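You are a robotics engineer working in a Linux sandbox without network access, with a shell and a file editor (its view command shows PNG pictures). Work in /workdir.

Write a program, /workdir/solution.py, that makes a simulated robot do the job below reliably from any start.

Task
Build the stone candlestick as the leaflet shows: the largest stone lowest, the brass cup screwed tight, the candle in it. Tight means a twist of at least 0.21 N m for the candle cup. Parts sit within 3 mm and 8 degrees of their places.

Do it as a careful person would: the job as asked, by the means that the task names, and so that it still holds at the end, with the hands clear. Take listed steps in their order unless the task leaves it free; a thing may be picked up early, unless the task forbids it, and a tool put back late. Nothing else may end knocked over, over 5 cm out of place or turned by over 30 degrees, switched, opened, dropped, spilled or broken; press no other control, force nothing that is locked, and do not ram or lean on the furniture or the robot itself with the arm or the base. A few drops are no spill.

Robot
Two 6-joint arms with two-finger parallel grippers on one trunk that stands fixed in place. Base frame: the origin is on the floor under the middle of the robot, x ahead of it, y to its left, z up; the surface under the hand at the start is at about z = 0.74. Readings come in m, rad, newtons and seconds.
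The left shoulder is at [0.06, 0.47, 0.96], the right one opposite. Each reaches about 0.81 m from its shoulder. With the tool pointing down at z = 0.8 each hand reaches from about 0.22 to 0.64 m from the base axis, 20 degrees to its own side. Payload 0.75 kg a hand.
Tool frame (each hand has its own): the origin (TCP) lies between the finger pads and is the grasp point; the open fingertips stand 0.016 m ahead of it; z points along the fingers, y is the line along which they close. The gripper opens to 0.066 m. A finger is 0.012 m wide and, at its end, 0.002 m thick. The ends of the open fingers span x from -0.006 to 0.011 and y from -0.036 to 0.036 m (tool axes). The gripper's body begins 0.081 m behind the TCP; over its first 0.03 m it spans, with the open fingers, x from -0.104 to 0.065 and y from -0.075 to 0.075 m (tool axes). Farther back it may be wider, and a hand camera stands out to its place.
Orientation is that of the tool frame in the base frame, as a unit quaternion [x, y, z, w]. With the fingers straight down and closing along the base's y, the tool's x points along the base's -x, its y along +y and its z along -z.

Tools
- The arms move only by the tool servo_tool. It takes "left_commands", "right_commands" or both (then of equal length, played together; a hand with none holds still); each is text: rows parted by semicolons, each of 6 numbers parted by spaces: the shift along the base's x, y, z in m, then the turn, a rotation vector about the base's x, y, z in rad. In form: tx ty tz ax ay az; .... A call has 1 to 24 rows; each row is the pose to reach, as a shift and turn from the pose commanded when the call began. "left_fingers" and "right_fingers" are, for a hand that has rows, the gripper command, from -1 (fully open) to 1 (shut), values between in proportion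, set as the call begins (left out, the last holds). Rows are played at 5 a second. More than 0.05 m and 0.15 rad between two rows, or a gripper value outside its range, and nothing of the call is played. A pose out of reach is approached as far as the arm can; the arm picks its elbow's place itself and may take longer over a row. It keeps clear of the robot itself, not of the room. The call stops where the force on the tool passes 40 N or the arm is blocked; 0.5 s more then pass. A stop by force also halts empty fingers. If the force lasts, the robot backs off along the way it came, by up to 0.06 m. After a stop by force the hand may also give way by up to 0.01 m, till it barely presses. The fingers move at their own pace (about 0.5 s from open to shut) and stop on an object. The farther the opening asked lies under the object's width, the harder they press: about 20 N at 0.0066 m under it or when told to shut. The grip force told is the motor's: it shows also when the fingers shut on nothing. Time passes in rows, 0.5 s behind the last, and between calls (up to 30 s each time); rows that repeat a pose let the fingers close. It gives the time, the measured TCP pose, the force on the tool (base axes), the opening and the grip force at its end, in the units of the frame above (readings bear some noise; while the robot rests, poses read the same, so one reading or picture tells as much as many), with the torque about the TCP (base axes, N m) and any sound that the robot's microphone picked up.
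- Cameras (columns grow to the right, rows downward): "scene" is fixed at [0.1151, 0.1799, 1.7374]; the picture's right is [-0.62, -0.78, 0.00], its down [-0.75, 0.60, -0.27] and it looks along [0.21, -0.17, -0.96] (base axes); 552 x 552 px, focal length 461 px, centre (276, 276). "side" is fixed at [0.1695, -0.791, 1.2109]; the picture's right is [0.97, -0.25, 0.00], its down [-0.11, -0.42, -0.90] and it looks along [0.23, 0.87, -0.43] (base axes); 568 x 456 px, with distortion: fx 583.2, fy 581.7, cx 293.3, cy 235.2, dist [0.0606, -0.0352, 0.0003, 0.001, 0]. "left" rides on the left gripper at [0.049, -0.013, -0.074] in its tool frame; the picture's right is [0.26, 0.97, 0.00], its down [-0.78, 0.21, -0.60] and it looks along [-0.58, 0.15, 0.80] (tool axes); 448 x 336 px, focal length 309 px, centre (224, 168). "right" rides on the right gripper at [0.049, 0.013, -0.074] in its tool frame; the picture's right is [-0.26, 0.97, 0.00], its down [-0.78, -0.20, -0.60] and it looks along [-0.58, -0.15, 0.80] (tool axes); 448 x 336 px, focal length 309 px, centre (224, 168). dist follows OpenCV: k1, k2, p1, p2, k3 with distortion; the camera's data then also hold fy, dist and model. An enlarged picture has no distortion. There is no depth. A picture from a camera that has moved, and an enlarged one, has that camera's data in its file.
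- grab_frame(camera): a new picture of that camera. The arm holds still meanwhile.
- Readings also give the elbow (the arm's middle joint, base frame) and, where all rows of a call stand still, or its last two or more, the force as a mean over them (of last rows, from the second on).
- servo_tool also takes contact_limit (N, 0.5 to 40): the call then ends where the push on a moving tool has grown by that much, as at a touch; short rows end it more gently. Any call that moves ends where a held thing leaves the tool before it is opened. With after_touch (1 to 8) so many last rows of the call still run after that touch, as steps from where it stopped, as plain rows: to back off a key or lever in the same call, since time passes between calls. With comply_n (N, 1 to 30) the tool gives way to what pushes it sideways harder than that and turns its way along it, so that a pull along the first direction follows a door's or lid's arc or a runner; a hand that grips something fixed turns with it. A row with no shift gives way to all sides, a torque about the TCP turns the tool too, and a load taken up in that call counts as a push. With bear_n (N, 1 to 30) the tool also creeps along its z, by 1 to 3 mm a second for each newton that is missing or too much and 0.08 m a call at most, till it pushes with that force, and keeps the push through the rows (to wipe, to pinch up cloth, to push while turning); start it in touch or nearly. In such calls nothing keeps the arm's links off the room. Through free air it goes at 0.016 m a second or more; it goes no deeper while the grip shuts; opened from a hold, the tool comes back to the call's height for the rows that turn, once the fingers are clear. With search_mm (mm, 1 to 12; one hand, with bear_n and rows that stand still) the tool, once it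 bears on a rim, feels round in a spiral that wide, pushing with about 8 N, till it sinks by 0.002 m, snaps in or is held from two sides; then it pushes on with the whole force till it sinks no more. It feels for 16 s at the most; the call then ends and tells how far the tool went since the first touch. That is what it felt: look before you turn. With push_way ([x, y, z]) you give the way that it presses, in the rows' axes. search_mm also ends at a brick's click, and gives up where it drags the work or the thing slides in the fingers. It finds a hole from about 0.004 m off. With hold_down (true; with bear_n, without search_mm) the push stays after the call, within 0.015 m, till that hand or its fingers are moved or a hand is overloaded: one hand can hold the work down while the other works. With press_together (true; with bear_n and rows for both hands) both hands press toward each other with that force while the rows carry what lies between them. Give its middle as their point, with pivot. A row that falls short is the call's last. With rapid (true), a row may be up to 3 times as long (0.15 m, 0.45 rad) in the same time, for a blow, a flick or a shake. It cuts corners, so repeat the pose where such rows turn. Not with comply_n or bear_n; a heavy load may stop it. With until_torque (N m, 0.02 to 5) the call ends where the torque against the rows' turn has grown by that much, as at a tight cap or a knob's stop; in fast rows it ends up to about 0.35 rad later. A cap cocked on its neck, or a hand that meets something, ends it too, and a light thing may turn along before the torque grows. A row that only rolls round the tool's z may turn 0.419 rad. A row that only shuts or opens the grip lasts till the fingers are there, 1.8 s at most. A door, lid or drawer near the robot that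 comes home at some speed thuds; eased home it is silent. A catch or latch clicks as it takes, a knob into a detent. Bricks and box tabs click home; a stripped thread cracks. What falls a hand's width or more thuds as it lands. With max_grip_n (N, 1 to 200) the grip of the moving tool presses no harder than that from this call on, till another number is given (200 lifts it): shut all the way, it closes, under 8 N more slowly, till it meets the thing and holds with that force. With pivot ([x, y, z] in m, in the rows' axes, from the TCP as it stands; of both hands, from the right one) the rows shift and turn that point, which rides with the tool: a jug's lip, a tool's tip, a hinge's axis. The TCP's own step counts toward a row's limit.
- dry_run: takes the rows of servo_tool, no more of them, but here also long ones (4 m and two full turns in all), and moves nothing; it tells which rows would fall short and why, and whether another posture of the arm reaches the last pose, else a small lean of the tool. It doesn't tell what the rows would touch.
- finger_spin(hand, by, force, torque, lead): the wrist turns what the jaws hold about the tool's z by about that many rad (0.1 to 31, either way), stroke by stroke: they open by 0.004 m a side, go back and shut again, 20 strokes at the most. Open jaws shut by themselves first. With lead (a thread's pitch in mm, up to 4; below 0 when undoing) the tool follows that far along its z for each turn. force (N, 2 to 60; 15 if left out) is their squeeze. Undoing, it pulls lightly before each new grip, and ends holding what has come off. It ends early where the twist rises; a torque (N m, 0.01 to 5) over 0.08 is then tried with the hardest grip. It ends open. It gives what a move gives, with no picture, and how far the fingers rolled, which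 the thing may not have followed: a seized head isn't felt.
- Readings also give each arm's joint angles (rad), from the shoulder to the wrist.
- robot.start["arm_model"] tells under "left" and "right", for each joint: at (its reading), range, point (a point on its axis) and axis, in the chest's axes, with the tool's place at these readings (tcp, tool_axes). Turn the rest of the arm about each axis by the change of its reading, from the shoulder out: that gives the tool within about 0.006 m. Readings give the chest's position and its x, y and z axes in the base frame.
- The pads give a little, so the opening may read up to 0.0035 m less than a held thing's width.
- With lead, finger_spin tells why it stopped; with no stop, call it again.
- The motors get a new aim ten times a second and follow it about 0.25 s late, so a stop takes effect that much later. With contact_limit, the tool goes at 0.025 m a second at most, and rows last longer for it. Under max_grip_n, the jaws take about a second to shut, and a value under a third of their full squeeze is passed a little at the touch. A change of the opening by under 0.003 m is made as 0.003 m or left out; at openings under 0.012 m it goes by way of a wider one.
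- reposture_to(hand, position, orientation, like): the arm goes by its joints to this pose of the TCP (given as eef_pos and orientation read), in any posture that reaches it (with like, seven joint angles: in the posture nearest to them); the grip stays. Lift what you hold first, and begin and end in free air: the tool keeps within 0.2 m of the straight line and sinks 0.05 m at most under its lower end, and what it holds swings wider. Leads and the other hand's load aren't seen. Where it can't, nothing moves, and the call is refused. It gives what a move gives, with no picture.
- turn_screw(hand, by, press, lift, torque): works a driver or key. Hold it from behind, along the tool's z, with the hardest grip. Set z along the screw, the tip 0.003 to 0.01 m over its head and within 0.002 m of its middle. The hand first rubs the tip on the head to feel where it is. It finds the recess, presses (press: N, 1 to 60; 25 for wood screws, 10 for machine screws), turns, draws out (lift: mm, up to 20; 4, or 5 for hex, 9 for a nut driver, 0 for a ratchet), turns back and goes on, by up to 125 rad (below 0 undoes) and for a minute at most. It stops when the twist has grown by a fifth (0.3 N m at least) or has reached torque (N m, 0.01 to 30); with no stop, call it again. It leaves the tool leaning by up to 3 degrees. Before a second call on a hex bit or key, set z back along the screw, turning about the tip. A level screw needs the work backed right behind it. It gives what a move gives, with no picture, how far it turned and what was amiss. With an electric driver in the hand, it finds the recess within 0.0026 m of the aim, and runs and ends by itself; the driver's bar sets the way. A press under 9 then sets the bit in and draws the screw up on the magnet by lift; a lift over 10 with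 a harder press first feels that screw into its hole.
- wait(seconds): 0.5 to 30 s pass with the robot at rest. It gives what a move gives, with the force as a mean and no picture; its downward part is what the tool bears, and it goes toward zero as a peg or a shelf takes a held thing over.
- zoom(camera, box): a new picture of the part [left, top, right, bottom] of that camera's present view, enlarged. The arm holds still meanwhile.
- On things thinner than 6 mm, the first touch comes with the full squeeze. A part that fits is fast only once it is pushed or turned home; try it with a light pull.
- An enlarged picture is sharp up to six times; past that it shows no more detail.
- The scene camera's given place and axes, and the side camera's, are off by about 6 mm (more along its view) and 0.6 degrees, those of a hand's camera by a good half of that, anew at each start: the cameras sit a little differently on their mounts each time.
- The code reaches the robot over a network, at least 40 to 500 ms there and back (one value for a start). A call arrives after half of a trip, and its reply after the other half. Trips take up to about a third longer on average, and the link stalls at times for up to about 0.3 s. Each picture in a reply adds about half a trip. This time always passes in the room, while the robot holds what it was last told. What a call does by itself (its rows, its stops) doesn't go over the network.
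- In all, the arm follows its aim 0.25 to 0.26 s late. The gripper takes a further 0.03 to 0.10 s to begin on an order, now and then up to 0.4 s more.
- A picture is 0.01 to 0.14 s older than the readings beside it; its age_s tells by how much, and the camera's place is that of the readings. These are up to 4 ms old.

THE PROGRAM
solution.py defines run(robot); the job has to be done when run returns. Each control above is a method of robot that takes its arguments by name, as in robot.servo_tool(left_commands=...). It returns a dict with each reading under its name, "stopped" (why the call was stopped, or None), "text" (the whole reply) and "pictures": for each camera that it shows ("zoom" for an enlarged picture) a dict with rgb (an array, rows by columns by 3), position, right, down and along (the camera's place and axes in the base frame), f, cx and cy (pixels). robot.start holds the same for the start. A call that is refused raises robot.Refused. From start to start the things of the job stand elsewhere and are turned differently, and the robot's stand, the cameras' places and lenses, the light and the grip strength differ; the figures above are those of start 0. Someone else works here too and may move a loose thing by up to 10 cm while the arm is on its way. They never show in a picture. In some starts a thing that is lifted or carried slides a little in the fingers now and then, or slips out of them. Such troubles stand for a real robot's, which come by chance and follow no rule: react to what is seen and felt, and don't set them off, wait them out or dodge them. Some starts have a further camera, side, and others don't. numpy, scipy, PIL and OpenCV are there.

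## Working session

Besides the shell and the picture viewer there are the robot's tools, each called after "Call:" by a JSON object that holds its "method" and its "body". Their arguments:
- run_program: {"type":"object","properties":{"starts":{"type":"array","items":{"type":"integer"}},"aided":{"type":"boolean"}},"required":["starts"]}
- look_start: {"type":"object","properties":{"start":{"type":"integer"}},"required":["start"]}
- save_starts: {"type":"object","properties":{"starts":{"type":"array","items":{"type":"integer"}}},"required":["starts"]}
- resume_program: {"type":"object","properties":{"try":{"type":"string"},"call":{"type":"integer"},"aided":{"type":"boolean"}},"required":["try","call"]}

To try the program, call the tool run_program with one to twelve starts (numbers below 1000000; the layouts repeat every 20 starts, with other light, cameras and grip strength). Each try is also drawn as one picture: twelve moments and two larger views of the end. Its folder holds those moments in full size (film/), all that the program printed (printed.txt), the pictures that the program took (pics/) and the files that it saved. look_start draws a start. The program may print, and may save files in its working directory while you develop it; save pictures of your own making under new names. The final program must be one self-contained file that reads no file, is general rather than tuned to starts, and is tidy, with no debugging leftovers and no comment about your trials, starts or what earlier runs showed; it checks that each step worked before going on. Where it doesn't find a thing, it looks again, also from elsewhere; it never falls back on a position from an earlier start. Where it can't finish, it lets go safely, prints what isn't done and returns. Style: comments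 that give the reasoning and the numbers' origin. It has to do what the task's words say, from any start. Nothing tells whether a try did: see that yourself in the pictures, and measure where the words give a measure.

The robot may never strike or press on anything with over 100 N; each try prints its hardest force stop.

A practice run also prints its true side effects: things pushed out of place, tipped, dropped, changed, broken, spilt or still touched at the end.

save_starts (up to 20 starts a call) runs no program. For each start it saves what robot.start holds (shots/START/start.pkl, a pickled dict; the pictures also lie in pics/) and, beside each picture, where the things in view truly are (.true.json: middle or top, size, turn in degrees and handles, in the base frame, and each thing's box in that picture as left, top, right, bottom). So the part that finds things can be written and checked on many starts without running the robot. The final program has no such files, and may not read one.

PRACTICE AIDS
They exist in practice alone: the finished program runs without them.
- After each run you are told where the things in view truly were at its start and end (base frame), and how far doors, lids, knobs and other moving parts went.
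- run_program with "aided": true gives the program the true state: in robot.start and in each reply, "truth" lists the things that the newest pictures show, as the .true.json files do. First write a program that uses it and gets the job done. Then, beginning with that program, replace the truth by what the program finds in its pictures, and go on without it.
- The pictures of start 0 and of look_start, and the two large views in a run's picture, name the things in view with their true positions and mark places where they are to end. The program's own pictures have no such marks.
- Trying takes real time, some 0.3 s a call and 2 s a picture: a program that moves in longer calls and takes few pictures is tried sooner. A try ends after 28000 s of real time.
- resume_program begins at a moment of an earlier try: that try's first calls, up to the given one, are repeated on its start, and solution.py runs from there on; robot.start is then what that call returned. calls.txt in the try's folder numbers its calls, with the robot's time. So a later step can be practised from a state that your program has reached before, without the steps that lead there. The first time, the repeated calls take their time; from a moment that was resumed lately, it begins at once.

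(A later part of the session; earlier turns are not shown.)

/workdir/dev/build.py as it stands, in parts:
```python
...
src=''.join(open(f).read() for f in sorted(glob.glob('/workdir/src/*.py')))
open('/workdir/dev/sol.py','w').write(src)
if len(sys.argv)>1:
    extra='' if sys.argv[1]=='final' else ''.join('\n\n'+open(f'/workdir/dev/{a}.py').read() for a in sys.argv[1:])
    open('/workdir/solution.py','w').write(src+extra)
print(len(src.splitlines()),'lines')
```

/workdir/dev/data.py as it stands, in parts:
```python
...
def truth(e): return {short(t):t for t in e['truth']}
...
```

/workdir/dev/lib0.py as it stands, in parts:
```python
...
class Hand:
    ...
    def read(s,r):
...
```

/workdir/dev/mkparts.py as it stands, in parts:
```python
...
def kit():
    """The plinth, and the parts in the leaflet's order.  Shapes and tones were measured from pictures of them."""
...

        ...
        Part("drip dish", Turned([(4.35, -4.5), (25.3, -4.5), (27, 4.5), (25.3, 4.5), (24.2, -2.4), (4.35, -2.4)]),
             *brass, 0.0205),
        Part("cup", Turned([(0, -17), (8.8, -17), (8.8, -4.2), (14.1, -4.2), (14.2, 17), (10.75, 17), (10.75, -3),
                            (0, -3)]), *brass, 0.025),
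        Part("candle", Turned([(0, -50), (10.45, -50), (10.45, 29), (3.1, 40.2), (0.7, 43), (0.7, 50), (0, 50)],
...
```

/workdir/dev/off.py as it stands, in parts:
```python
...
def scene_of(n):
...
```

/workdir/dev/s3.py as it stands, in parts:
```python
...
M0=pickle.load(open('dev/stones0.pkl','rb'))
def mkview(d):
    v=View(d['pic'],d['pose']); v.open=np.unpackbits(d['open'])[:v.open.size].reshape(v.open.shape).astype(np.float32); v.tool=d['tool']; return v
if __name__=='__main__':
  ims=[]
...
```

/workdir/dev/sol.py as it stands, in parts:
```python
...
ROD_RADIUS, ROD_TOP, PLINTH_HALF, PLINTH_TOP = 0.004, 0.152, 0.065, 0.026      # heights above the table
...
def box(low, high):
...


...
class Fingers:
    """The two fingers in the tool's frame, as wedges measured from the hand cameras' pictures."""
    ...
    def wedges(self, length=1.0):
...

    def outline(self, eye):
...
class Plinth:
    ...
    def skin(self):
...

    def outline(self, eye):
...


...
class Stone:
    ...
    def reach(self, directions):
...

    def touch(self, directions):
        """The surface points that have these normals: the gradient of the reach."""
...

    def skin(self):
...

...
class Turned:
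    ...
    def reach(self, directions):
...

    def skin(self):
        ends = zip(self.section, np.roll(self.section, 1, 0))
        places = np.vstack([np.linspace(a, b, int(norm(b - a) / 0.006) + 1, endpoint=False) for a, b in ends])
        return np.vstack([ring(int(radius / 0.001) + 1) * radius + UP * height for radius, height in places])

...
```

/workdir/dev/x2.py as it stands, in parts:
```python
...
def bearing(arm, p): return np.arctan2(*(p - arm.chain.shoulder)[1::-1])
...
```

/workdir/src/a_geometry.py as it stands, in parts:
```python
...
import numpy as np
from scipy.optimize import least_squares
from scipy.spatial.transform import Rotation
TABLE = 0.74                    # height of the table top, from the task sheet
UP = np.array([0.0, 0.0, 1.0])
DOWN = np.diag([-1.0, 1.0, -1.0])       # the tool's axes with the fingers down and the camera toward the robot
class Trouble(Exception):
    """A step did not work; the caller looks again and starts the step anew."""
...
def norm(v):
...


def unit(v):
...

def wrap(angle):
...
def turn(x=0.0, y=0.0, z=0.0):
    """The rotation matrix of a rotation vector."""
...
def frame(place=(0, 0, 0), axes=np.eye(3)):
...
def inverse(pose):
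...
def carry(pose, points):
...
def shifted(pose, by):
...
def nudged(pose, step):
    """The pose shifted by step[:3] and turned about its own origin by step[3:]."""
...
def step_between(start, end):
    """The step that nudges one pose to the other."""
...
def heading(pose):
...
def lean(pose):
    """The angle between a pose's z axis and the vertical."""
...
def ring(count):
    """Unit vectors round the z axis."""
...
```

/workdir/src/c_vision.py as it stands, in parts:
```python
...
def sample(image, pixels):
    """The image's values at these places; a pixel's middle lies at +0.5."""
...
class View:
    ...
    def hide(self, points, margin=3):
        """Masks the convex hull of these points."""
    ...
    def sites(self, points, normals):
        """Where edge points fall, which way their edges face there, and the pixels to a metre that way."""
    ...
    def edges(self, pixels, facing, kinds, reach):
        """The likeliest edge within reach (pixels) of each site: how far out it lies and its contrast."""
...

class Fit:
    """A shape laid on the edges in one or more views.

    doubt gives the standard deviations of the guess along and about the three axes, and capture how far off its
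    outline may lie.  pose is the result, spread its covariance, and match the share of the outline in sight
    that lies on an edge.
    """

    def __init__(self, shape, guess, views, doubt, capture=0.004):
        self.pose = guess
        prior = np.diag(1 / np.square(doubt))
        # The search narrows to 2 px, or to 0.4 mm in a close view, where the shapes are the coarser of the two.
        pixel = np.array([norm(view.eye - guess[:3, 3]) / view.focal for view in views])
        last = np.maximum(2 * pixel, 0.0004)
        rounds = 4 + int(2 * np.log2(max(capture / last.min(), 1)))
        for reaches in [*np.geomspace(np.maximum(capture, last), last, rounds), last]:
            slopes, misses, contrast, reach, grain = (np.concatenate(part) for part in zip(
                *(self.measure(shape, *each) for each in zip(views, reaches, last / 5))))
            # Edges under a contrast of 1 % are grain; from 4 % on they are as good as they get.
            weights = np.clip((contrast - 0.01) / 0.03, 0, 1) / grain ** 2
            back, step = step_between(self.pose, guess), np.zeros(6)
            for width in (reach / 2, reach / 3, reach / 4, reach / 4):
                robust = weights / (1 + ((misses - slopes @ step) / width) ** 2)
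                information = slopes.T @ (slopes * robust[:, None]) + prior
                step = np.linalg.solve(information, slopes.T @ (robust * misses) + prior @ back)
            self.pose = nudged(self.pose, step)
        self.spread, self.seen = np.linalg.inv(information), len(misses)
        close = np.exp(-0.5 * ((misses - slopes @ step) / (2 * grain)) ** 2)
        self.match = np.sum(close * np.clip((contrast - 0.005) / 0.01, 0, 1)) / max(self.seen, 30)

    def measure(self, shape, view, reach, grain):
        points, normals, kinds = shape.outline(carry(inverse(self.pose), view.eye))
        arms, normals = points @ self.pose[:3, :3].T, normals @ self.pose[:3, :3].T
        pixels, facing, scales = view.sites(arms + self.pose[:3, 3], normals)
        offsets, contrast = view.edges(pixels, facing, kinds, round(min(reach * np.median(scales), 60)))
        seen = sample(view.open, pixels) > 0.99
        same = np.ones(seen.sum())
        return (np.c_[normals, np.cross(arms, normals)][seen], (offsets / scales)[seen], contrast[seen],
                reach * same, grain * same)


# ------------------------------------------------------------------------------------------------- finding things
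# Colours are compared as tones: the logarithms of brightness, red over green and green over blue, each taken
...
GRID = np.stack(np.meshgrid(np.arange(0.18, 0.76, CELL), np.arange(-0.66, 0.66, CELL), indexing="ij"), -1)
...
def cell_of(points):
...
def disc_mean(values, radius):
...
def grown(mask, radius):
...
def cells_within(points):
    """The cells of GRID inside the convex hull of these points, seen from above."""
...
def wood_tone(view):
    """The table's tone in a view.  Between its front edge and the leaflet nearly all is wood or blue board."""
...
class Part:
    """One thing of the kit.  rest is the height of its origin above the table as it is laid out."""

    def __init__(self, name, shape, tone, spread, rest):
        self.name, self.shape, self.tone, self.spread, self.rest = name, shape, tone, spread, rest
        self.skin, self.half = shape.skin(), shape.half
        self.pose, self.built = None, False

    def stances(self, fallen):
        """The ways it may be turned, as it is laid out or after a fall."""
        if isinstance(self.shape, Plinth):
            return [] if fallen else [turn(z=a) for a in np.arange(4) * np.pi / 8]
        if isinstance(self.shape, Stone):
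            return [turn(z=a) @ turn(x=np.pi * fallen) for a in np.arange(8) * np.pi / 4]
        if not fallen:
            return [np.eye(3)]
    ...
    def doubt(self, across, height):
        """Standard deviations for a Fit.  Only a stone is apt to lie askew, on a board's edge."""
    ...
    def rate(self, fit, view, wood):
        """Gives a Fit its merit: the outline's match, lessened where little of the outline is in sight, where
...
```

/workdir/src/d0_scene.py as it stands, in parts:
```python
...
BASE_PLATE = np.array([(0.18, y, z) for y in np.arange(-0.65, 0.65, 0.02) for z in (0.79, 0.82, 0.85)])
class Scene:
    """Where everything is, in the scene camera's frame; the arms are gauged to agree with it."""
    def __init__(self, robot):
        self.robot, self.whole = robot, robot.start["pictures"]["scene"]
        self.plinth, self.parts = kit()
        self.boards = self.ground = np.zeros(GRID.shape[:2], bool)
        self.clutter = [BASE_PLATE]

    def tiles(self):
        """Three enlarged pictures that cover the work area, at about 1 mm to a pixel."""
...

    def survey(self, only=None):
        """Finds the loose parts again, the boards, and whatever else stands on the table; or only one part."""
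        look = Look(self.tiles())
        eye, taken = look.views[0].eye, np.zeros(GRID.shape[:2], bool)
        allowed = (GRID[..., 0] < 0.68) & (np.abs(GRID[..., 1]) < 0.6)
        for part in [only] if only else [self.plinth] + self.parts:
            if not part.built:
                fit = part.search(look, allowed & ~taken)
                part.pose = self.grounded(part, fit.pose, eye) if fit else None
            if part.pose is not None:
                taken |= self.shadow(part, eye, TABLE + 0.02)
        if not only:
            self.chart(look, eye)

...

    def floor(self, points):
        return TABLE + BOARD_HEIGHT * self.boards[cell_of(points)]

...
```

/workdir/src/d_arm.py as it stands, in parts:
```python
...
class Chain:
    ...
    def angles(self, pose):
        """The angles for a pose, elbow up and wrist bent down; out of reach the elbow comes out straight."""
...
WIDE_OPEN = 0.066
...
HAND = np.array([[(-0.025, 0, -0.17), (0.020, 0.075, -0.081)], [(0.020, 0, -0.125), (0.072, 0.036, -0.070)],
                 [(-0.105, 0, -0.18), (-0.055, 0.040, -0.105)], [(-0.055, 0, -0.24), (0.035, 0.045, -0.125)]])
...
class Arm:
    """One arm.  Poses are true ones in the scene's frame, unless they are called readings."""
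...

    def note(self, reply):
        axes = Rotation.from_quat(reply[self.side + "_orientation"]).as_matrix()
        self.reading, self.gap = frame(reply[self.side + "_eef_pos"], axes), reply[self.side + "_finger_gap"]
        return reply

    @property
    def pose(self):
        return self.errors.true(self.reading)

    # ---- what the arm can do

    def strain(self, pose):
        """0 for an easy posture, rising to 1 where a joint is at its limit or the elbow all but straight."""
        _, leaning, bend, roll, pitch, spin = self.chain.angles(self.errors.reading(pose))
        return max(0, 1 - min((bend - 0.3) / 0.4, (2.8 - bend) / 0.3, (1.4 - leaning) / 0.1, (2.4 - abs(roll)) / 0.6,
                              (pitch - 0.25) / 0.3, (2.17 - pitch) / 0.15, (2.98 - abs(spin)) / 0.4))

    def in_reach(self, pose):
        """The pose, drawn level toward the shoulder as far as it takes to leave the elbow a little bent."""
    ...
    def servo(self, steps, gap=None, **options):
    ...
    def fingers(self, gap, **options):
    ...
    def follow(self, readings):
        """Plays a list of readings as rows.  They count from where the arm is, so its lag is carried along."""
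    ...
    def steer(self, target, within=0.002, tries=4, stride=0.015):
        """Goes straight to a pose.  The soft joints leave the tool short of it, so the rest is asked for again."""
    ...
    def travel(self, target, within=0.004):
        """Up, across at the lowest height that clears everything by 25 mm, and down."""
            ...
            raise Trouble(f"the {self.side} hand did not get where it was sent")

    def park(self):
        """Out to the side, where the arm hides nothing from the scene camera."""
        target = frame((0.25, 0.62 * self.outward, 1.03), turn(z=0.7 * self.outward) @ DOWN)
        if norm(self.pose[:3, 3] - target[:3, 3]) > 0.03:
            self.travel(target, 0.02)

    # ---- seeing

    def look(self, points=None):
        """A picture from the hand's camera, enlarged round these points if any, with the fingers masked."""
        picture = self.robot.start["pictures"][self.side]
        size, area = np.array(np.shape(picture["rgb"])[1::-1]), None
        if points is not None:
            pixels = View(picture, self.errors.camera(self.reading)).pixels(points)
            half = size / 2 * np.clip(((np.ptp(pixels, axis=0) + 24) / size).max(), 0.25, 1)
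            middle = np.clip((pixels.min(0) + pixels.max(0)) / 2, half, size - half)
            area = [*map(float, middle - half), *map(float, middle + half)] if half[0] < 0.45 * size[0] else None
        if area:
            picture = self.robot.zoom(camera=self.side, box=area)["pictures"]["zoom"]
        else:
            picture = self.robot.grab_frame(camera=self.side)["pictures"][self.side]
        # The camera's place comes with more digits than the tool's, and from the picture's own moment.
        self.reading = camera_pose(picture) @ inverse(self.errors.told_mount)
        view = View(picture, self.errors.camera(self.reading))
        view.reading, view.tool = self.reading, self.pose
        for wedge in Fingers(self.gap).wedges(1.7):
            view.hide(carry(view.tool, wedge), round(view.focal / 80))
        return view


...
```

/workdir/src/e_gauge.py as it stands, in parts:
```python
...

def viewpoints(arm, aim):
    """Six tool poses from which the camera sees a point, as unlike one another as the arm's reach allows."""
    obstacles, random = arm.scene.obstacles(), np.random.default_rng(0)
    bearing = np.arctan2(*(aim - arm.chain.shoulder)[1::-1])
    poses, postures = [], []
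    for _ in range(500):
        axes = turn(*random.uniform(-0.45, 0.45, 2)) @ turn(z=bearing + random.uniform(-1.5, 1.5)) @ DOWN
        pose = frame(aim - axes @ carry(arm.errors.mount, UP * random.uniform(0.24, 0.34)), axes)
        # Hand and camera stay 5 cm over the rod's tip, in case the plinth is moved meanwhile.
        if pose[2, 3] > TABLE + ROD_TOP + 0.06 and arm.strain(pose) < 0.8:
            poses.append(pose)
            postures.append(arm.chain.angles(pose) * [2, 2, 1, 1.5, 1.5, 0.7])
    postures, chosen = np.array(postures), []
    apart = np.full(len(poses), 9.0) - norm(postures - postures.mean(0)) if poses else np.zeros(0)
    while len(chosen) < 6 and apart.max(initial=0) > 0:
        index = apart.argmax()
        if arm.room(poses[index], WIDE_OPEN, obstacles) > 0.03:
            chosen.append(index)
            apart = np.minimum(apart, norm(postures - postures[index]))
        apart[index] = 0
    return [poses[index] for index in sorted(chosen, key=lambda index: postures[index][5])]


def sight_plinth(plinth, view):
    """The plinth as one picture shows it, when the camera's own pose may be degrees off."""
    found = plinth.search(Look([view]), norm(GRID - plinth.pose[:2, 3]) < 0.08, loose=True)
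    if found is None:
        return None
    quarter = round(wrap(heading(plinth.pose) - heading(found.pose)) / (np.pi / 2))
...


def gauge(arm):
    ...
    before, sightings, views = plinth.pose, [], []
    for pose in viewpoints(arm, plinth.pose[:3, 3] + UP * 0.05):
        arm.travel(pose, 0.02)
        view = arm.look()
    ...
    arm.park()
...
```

Call:
{"method": "run_program", "body": {"starts": [0], "aided": true}}

```text
start 0: the program ran to its end; ended at 115 s after 77 calls; force stops 0; side effects: none; picture: runs/012_start0/film.png
truly, at the start (base frame, m): slate plinth middle [0.498, -0.064, 0.816], turned -120.0 degrees; drilled stone middle [0.33, -0.087, 0.752], turned -84.0 degrees; drilled stone middle [0.465, 0.346, 0.759], turned -20.0 degrees; drilled stone middle [0.533, 0.113, 0.756], turned 60.0 degrees; drilled stone middle [0.334, 0.308, 0.757], turned 22.0 degrees; drilled stone middle [0.465, 0.223, 0.757], turned 12.0 degrees; wooden collar middle [0.352, -0.284, 0.761], turned 94.0 degrees; drip dish middle [0.437, -0.284, 0.76], turned 94.0 degrees; candle middle [0.447, -0.368, 0.798], turned 94.0 degrees; candle cup middle [0.374, -0.338, 0.765], turned 157.0 degrees; fittings board middle [0.4, -0.326, 0.752], turned -86.0 degrees; stone board middle [0.415, 0.226, 0.744], turned -92.0 degrees; leaflet middle [0.721, -0.006, 0.873], turned -86.0 degrees
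truly, at the end (base frame, m): slate plinth middle [0.498, -0.064, 0.816], turned -120.0 degrees; drilled stone middle [0.33, -0.087, 0.752], turned -84.0 degrees; drilled stone middle [0.465, 0.346, 0.759], turned -20.0 degrees; drilled stone middle [0.533, 0.113, 0.756], turned 60.0 degrees; drilled stone middle [0.334, 0.308, 0.757], turned 22.0 degrees; drilled stone middle [0.465, 0.223, 0.757], turned 12.0 degrees; wooden collar middle [0.352, -0.284, 0.761], turned 94.0 degrees; drip dish middle [0.437, -0.284, 0.76], turned 94.0 degrees; candle middle [0.447, -0.368, 0.798], turned 94.0 degrees; candle cup middle [0.374, -0.338, 0.765], turned 157.0 degrees; fittings board middle [0.4, -0.326, 0.752], turned -86.0 degrees; stone board middle [0.415, 0.226, 0.744], turned -92.0 degrees; leaflet middle [0.721, -0.006, 0.873], turned -86.0 degrees
```

```bash
cd /workdir && tr -s ' ' < runs/012_start0/lag.txt
```

```text
[ 0. 0. 40.]/4+0 lag [ 4.8 0.8 -6.7] [0. 0.1 0.1] | [ 0.6 0.8 -1. ] [0. 0. 0.]
[ 0. 0. -40.]/8+0 lag [3.5 1.1 3.8] [ 0. -0.9 0.2] | [ 0.9 2. -3.3] [-0. 0.5 -0. ]
[ 0. 0. 40.]/4+0 lag [ 1.7 1. -14.5] [0. 1. 0.2] | [1.4 1.5 0.9] [ 0. 0.1 -0. ]
[ 0. 0. -40.]/8+0 lag [3.7 1. 2.6] [-0. -0.9 0.1] | [ 2.2 1.8 -3.8] [-0. 0.5 -0. ]
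[ 0. 0. 40.]/4+0 lag [ 2.6 1.1 -12.9] [-0.1 0.8 0.2] | [ 1.7 1.8 -0.7] [0. 0. 0.]
[ 0. 0. -40.]/8+0 lag [4.3 1.3 4.1] [-0. -0.9 0.1] | [ 2.5 1.8 -3.8] [-0. 0.5 -0. ]
[ 0. 0. -1.]/1+0 lag [4.6 1.3 4.5] [-0. -0.9 0.1] | [ 2.2 1.8 -4.4] [-0. 0.5 -0. ]
[ 0. 0. -1.]/1+0 lag [4.9 1.1 4.4] [-0. -0.9 0.1] | [ 2.2 1.9 -3.8] [-0. 0.5 -0. ]
[ 0. 0. -1.]/1+0 lag [4.3 1.3 2.9] [-0.1 -0.7 0.1] | [ 2.1 1.8 -4.2] [-0. 0.5 -0. ]
[ 0. 0. -1.]/1+0 lag [4.5 1.3 3.4] [-0. -0.9 0.1] | [ 2.3 1.9 -3.3] [-0. 0.5 -0. ]
[ 0. 0. -1.]/1+0 lag [3.8 1.3 2.6] [-0.1 -0.6 0.2] | [ 2.2 1.8 -2.5] [-0. 0.5 -0. ]
[ 0. 0. -1.]/1+0 lag [3.9 1.3 3.2] [-0.1 -0.6 0.2] | [ 2. 1.7 -4. ] [-0. 0.5 -0. ]
[ 0. 0. -2.]/4+0 lag [3.8 1.2 4.1] [-0.1 -0.7 0.2] | [ 1.7 1.8 -3.7] [-0. 0.5 -0. ]
[ 0. 0. -2.]/4+0 lag [3.6 1.2 3.9] [-0. -0.9 0.1] | [ 1.6 2. -4.2] [-0. 0.5 -0. ]
[ 0. 0. -2.]/4+0 lag [4.3 1.4 3.6] [ 0. -0.8 0.1] | [ 1.2 1.8 -4.8] [ 0. 0.6 -0. ]
[0. 0. 0.]/1+4 lag [4.1 1.4 3.1] [-0. -0.6 0.1] | [ 1.3 1.9 -4.9] [ 0. 0.6 -0. ]
[0. 0. 0.]/1+4 lag [3.8 1.2 2.8] [-0. -0.6 0.1] | [ 1.2 2. -5. ] [ 0. 0.6 -0. ]
[ 1. -0. 0.]/1+0 lag [3.1 1.3 0.9] [-0.1 -0.5 0.1] | [ 0.3 2. -5. ] [ 0. 0.6 -0. ]
[ 1. -0. 0.]/1+0 lag [2.1 1.4 0.8] [-0.1 -0.5 0.1] | [ 0.3 2. -3.4] [ 0. 0.4 -0. ]
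[-1. 0. 0.]/1+0 lag [3.2 1.3 0.7] [-0.1 -0.5 0.1] | [ 1.3 2. -3.3] [ 0. 0.4 -0. ]
[-1. 0. 0.]/1+0 lag [4.2 1.3 0.4] [-0.1 -0.5 0.1] | [ 2.1 2. -3.9] [-0. 0.5 -0. ]
[-0. 1. 0.]/1+0 lag [3.8 0.2 0.1] [-0.1 -0.5 0.1] | [ 1.5 0.9 -4.4] [-0. 0.5 -0. ]
[-0. 1. 0.]/1+0 lag [ 3.7 -0.2 -0.1] [ 0. -0.4 0.2] | [ 1.5 0.2 -4.5] [-0. 0.5 -0. ]
[ 0. -1. 0.]/1+0 lag [ 3.9 0.9 -0.1] [-0.1 -0.5 0.1] | [ 1.5 1.5 -4.6] [-0. 0.5 -0. ]
[ 0. -1. 0.]/1+0 lag [ 3.9 1.9 -0.2] [-0.1 -0.5 0.1] | [ 1.7 2.5 -4.8] [-0. 0.5 -0. ]
[0.3 0.3 0. ]/1+0 lag [ 3.7 1.5 -0.2] [-0.1 -0.4 0.1] | [ 1.3 2.1 -4.9] [-0. 0.5 -0. ]
[0.3 0.3 0. ]/1+0 lag [ 3.4 1.2 -0.3] [-0.1 -0.4 0.1] | [ 1. 1.8 -4.9] [-0. 0.5 -0. ]
[0.3 0.3 0. ]/1+0 lag [ 3.1 0.9 -0.4] [-0.1 -0.4 0.1] | [ 0.7 1.4 -4.7] [-0. 0.5 -0. ]
[ 0. 0. 40.]/4+0 lag [ 3.5 0.9 -16.9] [0. 1.2 0. ] | [ 2.5 1.4 -1.4] [ 0. 0.1 -0. ]
[ 0. 0. -40.]/20+0 lag [4.4 1. 2.2] [-0. -0.6 0.1] | [ 1.9 1.5 -2.7] [ 0. 0.4 -0. ]
[ 0. 0. 40.]/4+0 lag [ 1.9 1.3 -19.3] [-0. 1.4 0. ] | [ 0.8 1.5 -7.5] [ 0. 0.6 -0. ]
[ 0. 0. -40.]/20+0 lag [4.9 1.4 3.2] [-0.1 -0.7 0.1] | [ 2.1 1.9 -1.6] [-0. 0.3 -0. ]
[ 0. 0. -5.]/20+0 lag [4.8 1.2 3.2] [-0. -0.9 0.1] | [ 1.4 2.1 -2.3] [ 0. 0.4 -0. ]
[ 0. 0. -5.]/1+0 lag [3.9 1.3 4.5] [-0. -0.9 0.1] | [ 1.1 1.9 -2.7] [ 0. 0.4 -0. ]
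[ 0. 0. -5.]/1+0 lag [4.1 1.1 4.8] [-0. -0.9 0.1] | [ 0.6 1.8 -2.5] [ 0. 0.4 -0. ]
```

```bash
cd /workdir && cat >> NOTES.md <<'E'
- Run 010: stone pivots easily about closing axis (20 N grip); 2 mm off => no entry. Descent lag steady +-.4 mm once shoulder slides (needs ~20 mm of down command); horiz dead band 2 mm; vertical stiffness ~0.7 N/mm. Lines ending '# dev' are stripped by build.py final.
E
python3 - <<'E'
import re
p='src/c_vision.py'; s=open(p).read()
a=s.index('class Fit:'); b=s.index('# ------------------------------------------------------------------------------------------------- finding things')
s=s[:a]+'''class Fit:
    """A shape laid on the edges in one or more views.

    doubt gives the standard deviations of the guess along and about the three axes, and capture how far off its
    outline may lie.  With play, each view may see the shape shifted by about so much, and swollen by half of it.
    pose is the result, spread its covariance, and match the share of the outline in sight that lies on an edge
    (matches has it for each view).
    """

    def __init__(self, shape, guess, views, doubt, capture=0.004, play=1e-6):
        self.pose, slack = guess, np.zeros((len(views), 4))
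        prior = np.diag(1 / np.square(np.r_[doubt, np.tile([play, play, play, play / 2], len(views))]))
        # The search narrows to 2 px, or to 0.4 mm in a close view, where the shapes are the coarser of the two.
        pixel = np.array([norm(view.eye - guess[:3, 3]) / view.focal for view in views])
        last = np.maximum(2 * pixel, 0.0004)
        rounds = 4 + int(2 * np.log2(max(capture / last.min(), 1)))
        for reaches in [*np.geomspace(np.maximum(capture, last), last, rounds), last]:
            shared, own, misses, contrast = zip(*(self.measure(shape, *each) for each in zip(views, reaches, slack)))
            owner = np.repeat(np.arange(len(views)), [len(each) for each in misses])
            slopes, misses, contrast = np.c_[np.vstack(shared), block_diag(*own)], np.hstack(misses), np.hstack(contrast)
            # Edges under a contrast of 1 % are grain; from 4 % on they are as good as they get.
            weights = np.clip((contrast - 0.01) / 0.03, 0, 1) / (last[owner] / 5) ** 2
            back, step = np.r_[step_between(self.pose, guess), -slack.ravel()], np.zeros(len(prior))
            for share in (2, 3, 4, 4):
                robust = weights / (1 + ((misses - slopes @ step) * share / reaches[owner]) ** 2)
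                information = slopes.T @ (slopes * robust[:, None]) + prior
                step = np.linalg.solve(information, slopes.T @ (robust * misses) + prior @ back)
            self.pose, slack = nudged(self.pose, step[:6]), slack + step[6:].reshape(-1, 4)
        self.spread, self.seen = np.linalg.inv(information)[:6, :6], len(misses)
        close = np.exp(-0.5 * ((misses - slopes @ step) / (0.4 * last[owner])) ** 2)
        close *= np.clip((contrast - 0.005) / 0.01, 0, 1)
        self.match = close.sum() / max(self.seen, 30)
        self.matches = [close[owner == index].sum() / max((owner == index).sum(), 20) for index in range(len(views))]

    def measure(self, shape, view, reach, slack):
        """For the outline's points in sight: how they move with the pose and with the slack, how far out the
        nearest edge lies, and its contrast."""
        points, normals, kinds = shape.outline(carry(inverse(self.pose), view.eye))
        arms, normals = points @ self.pose[:3, :3].T, normals @ self.pose[:3, :3].T
        pixels, facing, scales = view.sites(arms + self.pose[:3, 3] + slack[:3] + slack[3] * normals, normals)
        offsets, contrast = view.edges(pixels, facing, kinds, round(min(reach * np.median(scales), 60)))
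        seen = sample(view.open, pixels) > 0.99
        return (np.c_[normals, np.cross(arms, normals)][seen], np.c_[normals, np.ones(len(normals))][seen],
                (offsets / scales)[seen], contrast[seen])


'''+s[b:]
s=s.replace('''    """One thing of the kit.  rest is the height of its origin above the table as it is laid out."""

    def __init__(self, name, shape, tone, spread, rest):
        self.name, self.shape, self.tone, self.spread, self.rest = name, shape, tone, spread, rest
        self.skin, self.half = shape.skin(), shape.half
        self.pose, self.built = None, False
''','''    """One thing of the kit.  rest is the height of its origin above the table as it is laid out, hold the height
    above its origin where the fingers meet it, and rise how far above its foot the next part's foot comes to sit."""

    def __init__(self, name, shape, tone, spread, rest, hold=0.0, rise=None):
        self.name, self.shape, self.tone, self.spread, self.rest = name, shape, tone, spread, rest
        self.skin, self.half = shape.skin(), shape.half
        self.hold, self.rise = hold, rise or 2 * shape.half[2]
        self.pose, self.built = None, False
''')
open(p,'w').write(s)
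p='src/a_geometry.py'; s=open(p).read()
s=s.replace('from scipy.optimize','from scipy.linalg import block_diag\nfrom scipy.optimize')
s+='''

def least(choices):
    """The choice whose first entry, its cost, is least; None if there is no choice."""
    return min(choices, key=lambda choice: choice[0], default=None)
'''
open(p,'w').write(s)
p='dev/mkparts.py'; s=open(p).read()
s=s.replace("0.021),","0.021, hold=0.003),").replace("*brass, 0.0205),","*brass, 0.0205, hold=0.002, rise=0.0021),").replace("*brass, 0.025),","*brass, 0.025, hold=0.006, rise=0.014),")
open(p,'w').write(s)
p='dev/build.py'; s=open(p).read()
s=s.replace("if len(sys.argv)>1:\n","if len(sys.argv)>1:\n    if sys.argv[1]=='final': src=''.join(l for l in src.splitlines(True) if not l.rstrip().endswith('# dev'))\n").replace("write(src)\nif","write(src+'\\ndef trace(*a, **k): pass\\nkeep=mm=st=trace\\n')\nif")
open(p,'w').write(s)

p='src/d_arm.py'; s=open(p).read()
s=s.replace('''    def note(self, reply):''','''        self.other = None

    def note(self, reply):''').replace("frame\n\n        self.other","frame\n        self.other")
s=s.replace('''    # ---- what the arm can do
''','''    def bearing(self, point):
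        return np.arctan2(*(point - self.chain.shoulder)[1::-1])

    def hide_in(self, view, whole=True):
        """Masks this hand, or only its fingers, in a view."""
        palm = [box(low * [1, 0, 1] - high * [0, 1, 0], high) for low, high in HAND] if whole else []
        for block in [*Fingers(self.gap).wedges(2.1 if whole else 1.7), *palm]:
            view.hide(carry(self.pose, block), round(view.focal / (300 if whole else 80)) + 1)

    # ---- what the arm can do
''')
s=s.replace('''        for wedge in Fingers(self.gap).wedges(1.7):
            view.hide(carry(view.tool, wedge), round(view.focal / 80))
''','''        self.hide_in(view, whole=False)
''')
s=s.replace('''    # ---- seeing
''','''    def glide(self, target, point=np.zeros(3), within=0.0004):
        """Comes down on a pose so that a point in the tool's frame ends within a fraction of a millimetre of its
        place.  The joints stick, and their lag is steady only while they slide one way.  So the last 6 mm are
        taken in steps of under 1 mm, each with a sideways correction."""
        for _ in range(24):
            miss = carry(target, point) - carry(self.pose, point)
            height, off = -miss[2], norm(miss[:2])
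            trace('   glide', mm(-miss))  # dev
            if height > 0.008:
                self.follow(self.straight(self.pose, shifted(target, UP * 0.006), 0.006))
            elif height < 0.001 and off < within:
                return True
            else:
                drop = np.clip(height if off < within and height < 0.003 else 0.0008 + 0.0012 * (off < within), 0, max(height, 0))
                self.servo([np.r_[miss[:2], -drop, 0, 0, 0]])
        return False

    # ---- seeing
''')
open(p,'w').write(s)

p='src/d0_scene.py'; s=open(p).read()
s=s.replace('''            if not part.built:
''','''            if not part.built and part is not held:
''').replace("def survey(self, only=None):","def survey(self, only=None, held=None):")
s=s.replace('''    def floor(self, points):''','''    def footprint(self, part, pose=None):
        return cells_within(carry(part.pose if pose is None else pose, part.skin))

    def floor(self, points):''')
open(p,'w').write(s)

p='src/e_gauge.py'; s=open(p).read()
a=s.index('def viewpoints'); b=s.index('def sight_plinth')
s=s[:a]+'''def aimed(arm, point, distance, axes):
    """The tool's pose with these axes that has a point in the middle of the camera's picture."""
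    return frame(point - axes @ carry(arm.errors.mount, UP * distance), axes)


def viewpoints(arm, aim, count, distances, swing, lowest, trait):
    """Tool poses from which the camera sees a point, as unlike in some trait as the arm's reach allows.  They are
    drawn by chance, so a second try looks from elsewhere."""
    obstacles, random, poses = arm.scene.obstacles(), arm.scene.random, []
    for _ in range(80 * count):
        axes = turn(*random.uniform(-0.45, 0.45, 2)) @ turn(z=arm.bearing(aim) + random.uniform(-swing, swing)) @ DOWN
        pose = aimed(arm, aim, random.uniform(*distances), axes)
        if pose[2, 3] > lowest and arm.strain(pose) < 0.8:
            poses.append(pose)
    traits, chosen = np.array([trait(pose) for pose in poses]), []
    apart = 9 + norm(traits - traits.mean(0)) if poses else np.zeros(0)
    while len(chosen) < count and apart.max(initial=0) > 0:
        index = apart.argmax()
        if arm.room(poses[index], WIDE_OPEN, obstacles) > 0.03:
            chosen.append(poses[index])
            apart = np.minimum(apart, norm(traits - traits[index]))
        apart[index] = 0
    return sorted(chosen, key=lambda pose: arm.chain.angles(pose)[5])


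'''+s[b:]
s=s.replace('''    for pose in viewpoints(arm, plinth.pose[:3, 3] + UP * 0.05):
''','''    # The hand stays 6 cm over the rod's tip, in case the plinth is moved meanwhile.
    for pose in viewpoints(arm, plinth.pose[:3, 3] + UP * 0.05, 6, (0.24, 0.34), 1.5, TABLE + ROD_TOP + 0.06,
                           lambda pose: arm.chain.angles(pose) * [2, 2, 1, 1.5, 1.5, 0.7]):
''')
open(p,'w').write(s)
p='src/d0_scene.py'; s=open(p).read()
s=s.replace("        self.clutter = [BASE_PLATE]\n\n    def tiles","        self.clutter, self.random = [BASE_PLATE], np.random.default_rng(0)\n\n    def tiles")
open(p,'w').write(s)
E
python3 dev/mkparts.py dev/stones1.pkl
cat > src/f_hand.py <<'E'


# ------------------------------------------------------------------------------------------------- taking hold
PAD = np.array([0.0, 0.0, 0.009])       # where a part is met, in the tool's frame: 7 mm behind the fingertips
PLAY = 0.0004                           # what is left of an arm's errors once it is gauged


def waist(part):
    """Where the fingers meet a part, in its own frame; the headings along which they may close; its width there."""
    if not isinstance(part.shape, Stone):
        return UP * part.hold, np.arange(16) * np.pi / 8, 2 * part.half[0]
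    # Only across a stone's least width do the two points of touch lie opposite one another.
    sides = ring(180)[:90]
    widths = part.shape.reach(sides) + part.shape.reach(-sides)
    side = sides[widths.argmin()]
    middle = part.shape.touch(np.array([side, -side])).mean(0) * [1, 1, 0]
    return middle, np.arctan2(side[1], side[0]) + np.array([0, np.pi]), widths.min()


def opening(part):
    return min(waist(part)[2] + 0.016, WIDE_OPEN)


def holds(part):
    """The ways to hold a part: a cost, a name for the hand's slant, and the part's pose in the tool's frame.
    A pitch above 0 lowers the camera's side of the hand.  A stone that lies askew may need a roll as well."""
    middle, closings, _ = waist(part)
    askew = isinstance(part.shape, Stone) and lean(part.pose) > 0.08
    rolls = (0, -0.15, 0.15, -0.3, 0.3) if askew else (0,)
    for closing, pitch, roll in itertools.product(closings, (0, 0.15, 0.3, 0.45, 0.6, 0.8, -0.2, -0.4), rolls):
        axes = turn(z=closing - np.pi / 2) @ turn(y=-pitch) @ turn(x=roll) @ DOWN
        yield 2 * pitch ** 2 + 5 * abs(roll), (pitch, roll), inverse(frame(middle - axes @ PAD, axes))


def effort(arm, poses, gap, obstacles, least_room=0.002):
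    """A cost for passing through some tool poses, from the joints' strain and the want of room; or infinity."""
    strain = max(arm.strain(pose) for pose in poses)
    room = min(arm.room(pose, gap, obstacles) for pose in poses) if strain < 1 else 0
    return 1.5 * strain ** 2 + least_room / room if room > least_room else np.inf


def close_look(arm, part):
    """A view that is enlarged round the part, with 15 mm to spare."""
    return arm.look(part.pose[:3, 3] + box([-1] * 3, [1] * 3) * (part.half.max() + 0.015))


def examine(arm, part):
    """Two close views from different sides give a part's place, its tilt, and which way round a stone lies."""
    views = []
    for pose in viewpoints(arm, part.pose[:3, 3], 2, (0.17, 0.21), 0.7, TABLE + 0.08,
                           lambda pose: pose[:3, :3] @ arm.errors.mount[:3, 2]):
        arm.travel(pose, 0.02)
        views.append(arm.look())
    if len(views) < 2:
        raise Trouble(f"the {part.name} lies where no hand can look at it")
    ways = [turn(z=way) @ turn(*tilt) for way in (0, np.pi) for tilt in ((0, 0), *(0.25 * ring(4)[:, :2]))]
    fits = [Fit(part.shape, part.pose @ frame(axes=way), views, part.doubt(0.006, 0.004), 0.01, PLAY)
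            for way in (ways if isinstance(part.shape, Stone) else ways[:1])]
    fit = max(fits, key=lambda each: each.match)
    trace('  examine', part.name, np.round(fit.matches, 2), st(part.pose, fit.pose))  # dev
    for view in views: keep('exam', view, part=part.name, fit=fit.pose)  # dev
    if min(fit.matches) < 0.45:
        raise Trouble(f"the {part.name} is not where it was")
    part.pose = fit.pose
    return views


def take(arm, part, grip, views):
    """Comes down on a part, looking again on the way, grips it and lifts it clear of its place."""
    arm.fingers(opening(part))
    for height in (0.035, 0):
        target = shifted(part.pose @ inverse(grip), UP * height)
        if height:
            arm.travel(target, 0.003)
        else:
            arm.glide(target, PAD, 0.001)
        views = views + [arm.look()]
        fit = Fit(part.shape, part.pose, views, part.doubt(0.003, 0.002), 0.004, PLAY)
        trace('  near', np.round(fit.matches, 2), st(part.pose, fit.pose))  # dev
        keep('near', views[-1], part=part.name, fit=fit.pose)  # dev
        if fit.matches[-1] < 0.35:
            arm.steer(shifted(arm.pose, UP * 0.03), 0.01)
            raise Trouble(f"the {part.name} is not where it was")
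        part.pose = fit.pose
    # The closing fingers push the part to their middle.
    grip = inverse(arm.pose) @ part.pose
    arm.held, arm.grip, part.pose = part, shifted(grip, [0, -carry(grip, waist(part)[0])[1], 0]), None
    trace('  waist in tool', mm(carry(grip, waist(part)[0])))  # dev
    arm.fingers(0.0)
    in_hand(arm)
    # Pegs and the candle's ring hold a part for the first 20 mm, so those are taken slowly and straight up.
    arm.steer(shifted(arm.pose, UP * 0.03), 0.004, stride=0.004)
    in_hand(arm)


def in_hand(arm):
    """Measures how the part sits in the fingers.  Held at two points it may slide, or pivot about their line."""
    part = arm.held
    middle, _, width = waist(part)
    if not width - 0.006 < arm.gap < width + 0.008:
        raise Trouble(f"the {part.name} is not in the fingers")
    view, pivot, best = arm.look(), frame(carry(arm.grip, middle)), None
    for angle, slide in itertools.product((0, -0.15, 0.15, -0.3, 0.3, -0.5, 0.5), (0, 0.006)):
        guess = view.tool @ pivot @ frame(axes=turn(y=angle)) @ inverse(pivot) @ arm.grip
        fit = Fit(part.shape, shifted(guess, -UP * slide), [view], [0.0015] * 3 + [0.06] * 3, 0.003, PLAY / 2)
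        best = fit if best is None or fit.match > best.match + 0.05 else best
        if best.match > 0.75:
            break
    trace('  in hand', round(best.match, 2), st(view.tool @ arm.grip, best.pose), 'gap', mm(arm.gap))  # dev
    keep('held', view, part=part.name, fit=best.pose)  # dev
    if best.match < 0.4:
        raise Trouble(f"the {part.name} does not sit in the fingers as it should")
    arm.grip = inverse(view.tool) @ best.pose
    return view


def release(arm):
    """Opens the fingers, and leaves the part where it is."""
    part = arm.held
    part.pose, arm.held = arm.pose @ arm.grip, None
    arm.fingers(opening(part))
E
cat > src/g_job.py <<'E'


# ------------------------------------------------------------------------------------------------- the job

class Job:
    def __init__(self, robot):
        self.robot, self.scene = robot, Scene(robot)
        self.plinth, self.parts = self.scene.plinth, self.scene.parts
        self.left, self.right = self.arms = [Arm(robot, side, self.scene) for side in ("left", "right")]
        self.left.other, self.right.other = self.right, self.left
        self.gauged = {}                # for each arm, where the plinth stood when it was gauged

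    # ---- the stack

    def seat(self, part):
        """The height of a part's foot when it is in place."""
        return TABLE + PLINTH_TOP + sum(lower.rise for lower in self.parts[:self.parts.index(part)])

    def entry(self, part):
        """The height of its foot when it first meets the rod, or the candle's when it meets the cup."""
        cup = self.parts[-2]
        return self.seat(cup) + 2 * cup.half[2] if part.name == "candle" else TABLE + ROD_TOP

    def on_axis(self, part, foot, yaw=0.0):
        """A part's pose, upright on the rod's axis, with its foot at this height."""
        return frame([*self.plinth.pose[:2, 3], foot + part.half[2]], turn(z=yaw))

    def seating(self, arm, part, grip):
        """The cost of putting a part on with this grip, and the best heading for it."""
        tool = inverse(grip)
        if part.name == "cup" and lean(tool @ frame(axes=DOWN)) > 0.06:
            return np.inf, 0.0          # the wrist has to spin it about its own axis
        obstacles = self.scene.obstacles(part)
        straight = arm.bearing(self.plinth.pose[:3, 3]) - heading(tool @ frame(axes=DOWN))
        return least((0.5 * abs(off) + effort(arm, [self.on_axis(part, foot, straight + off) @ tool for foot in (
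            self.entry(part) + 0.02, self.seat(part))], opening(part), obstacles, 0.003), straight + off)
            for off in (0, -0.4, 0.4, -0.9, 0.9, np.pi))

    # ---- watching

    def post(self, arm):
        """Where an idle arm stands to watch the rod from the side, out of the other one's way."""
        aim, obstacles = self.plinth.pose[:3, 3] + UP * 0.1, self.scene.obstacles()
        poses = [(abs(pitch - 0.45) + abs(off) + 3 * (0.44 - distance),
                  aimed(arm, aim, distance, turn(z=arm.bearing(aim) + off) @ turn(y=-pitch) @ DOWN))
                 for pitch in (0.45, 0.3, 0.15) for off in (0, -0.25, 0.25) for distance in (0.44, 0.38, 0.33)]
        return least((cost + effort(arm, [pose], WIDE_OPEN, obstacles, 0.02), pose) for cost, pose in poses)[1]

    def stand_by(self, arm, busy=None):
        """Sends an arm to its post, or further off if the other one has work to do near that."""
        post = self.post(arm) if arm in self.gauged else None
        if post is None or (busy is not None and norm(post[:2, 3] - busy[:2]) < 0.25):
            arm.park()
        elif norm(arm.pose[:3, 3] - post[:3, 3]) > 0.03:
            arm.fingers(WIDE_OPEN)
            arm.travel(post, 0.02)

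    def watch(self, watcher):
        """A view of the whole candlestick, set right by the plinth in it."""
        plinth, worker = self.plinth, watcher.other
        top = ROD_TOP + 0.05 + 0.08 * self.parts[-2].built
        view = watcher.look(carry(plinth.pose, np.vstack([plinth.shape.corners, box((-0.04, -0.04, top), (0.04, 0.04, top))])))
        if norm(worker.pose[:2, 3] - plinth.pose[:2, 3]) < 0.1:
            worker.hide_in(view)
        unmasked = view.open.copy()
        for part in self.parts:
            if part.built or part is worker.held:
                view.hide(carry(part.pose if part.built else worker.pose @ worker.grip, part.skin))
        fit = Fit(plinth.shape, plinth.pose, [view], [0.001] * 3 + [0.002, 0.002, 0.05], 0.005)
        trace('  watch', round(fit.match, 2), st(plinth.pose, fit.pose))  # dev
        if fit.match < 0.45 or norm(fit.pose[:2, 3] - plinth.pose[:2, 3]) > 0.004:
            keep('plinth', view, fit=fit.pose)  # dev
            raise Trouble("the plinth is not where it was")
        view.open, view.slip = unmasked, fit.pose[:3, 3] - plinth.pose[:3, 3]
        view.pose = shifted(view.pose, -view.slip)
        return view

    def sight(self, arm):
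        """Measures a held part from two sides.  Its own hand's camera is poor at distance, and that is the very
        direction which the watching one sees from the side."""
        own, side = in_hand(arm), self.watch(arm.other)
        guess = own.tool @ arm.grip
        fit = Fit(arm.held.shape, guess, [own, side], [0.002] * 3 + [0.02] * 3, 0.003, PLAY / 2)
        trace('  sight', np.round(fit.matches, 2), st(guess, fit.pose), 'foot', mm(carry(fit.pose, -UP * arm.held.half[2]) - self.plinth.pose[:3, 3] - UP * ROD_TOP), 'lean', np.degrees(lean(fit.pose)).round(1))  # dev
        keep('side', side, part=arm.held.name, fit=fit.pose)  # dev
        arm.grip = inverse(own.tool) @ fit.pose
        return fit.pose

    def in_place(self, part, watcher, yaws):
        """Whether a part is seen on the stack; if so it counts as built."""
        view = self.watch(watcher)
        wood = wood_tone(view)
        fits = [Fit(part.shape, self.on_axis(part, self.seat(part), yaw), [view],
                    [0.0005, 0.0005, 0.002, 0.02, 0.02, 0.3], 0.003, PLAY / 2) for yaw in yaws]
        fit = max((part.rate(each, view, wood) for each in fits), key=lambda each: each.merit)
        trace('  in place', round(fit.match, 2), round(fit.merit, 2), st(self.on_axis(part, self.seat(part), yaws[0]), fit.pose))  # dev
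        keep('placed', view, part=part.name, fit=fit.pose)  # dev
        if fit.merit > 0.25:
            part.pose, part.built = fit.pose, True
            self.plinth.shape.built = min(self.seat(part) + 2 * part.half[2] - TABLE, ROD_TOP)
        return part.built

    # ---- fetching

    def best_hold(self, part, onward=True):
        """The cost, arm and grip for taking a part; with onward, one that also puts it on is much preferred."""
        obstacles, seatings, choices = self.scene.obstacles(part), {}, []
        for arm, (cost, slant, grip) in itertools.product(self.arms, list(holds(part))):
            tool = part.pose @ inverse(grip)
            cost += effort(arm, [shifted(tool, UP * height) for height in (0, 0.02, 0.04)], opening(part), obstacles)
            if np.isfinite(cost):
                if onward and (arm, slant) not in seatings:
                    seatings[arm, slant] = min(self.seating(arm, part, grip)[0], 10)
                twist = abs(wrap(heading(tool @ frame(axes=DOWN)) - arm.bearing(tool[:3, 3])))
                choices.append((cost + 0.1 * twist + seatings.get((arm, slant), 0), arm, grip))
        return least(choices)

    def pick(self, part, onward=True):
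        """Takes a part from where it lies and returns the arm that holds it."""
        hold = self.best_hold(part, onward)
        arm = hold[1] if hold else min(self.arms, key=lambda each: norm(each.chain.shoulder - part.pose[:3, 3]))
        self.make_ready(arm, part)
        views = examine(arm, part)
        hold = self.best_hold(part, onward)
        if hold is None:
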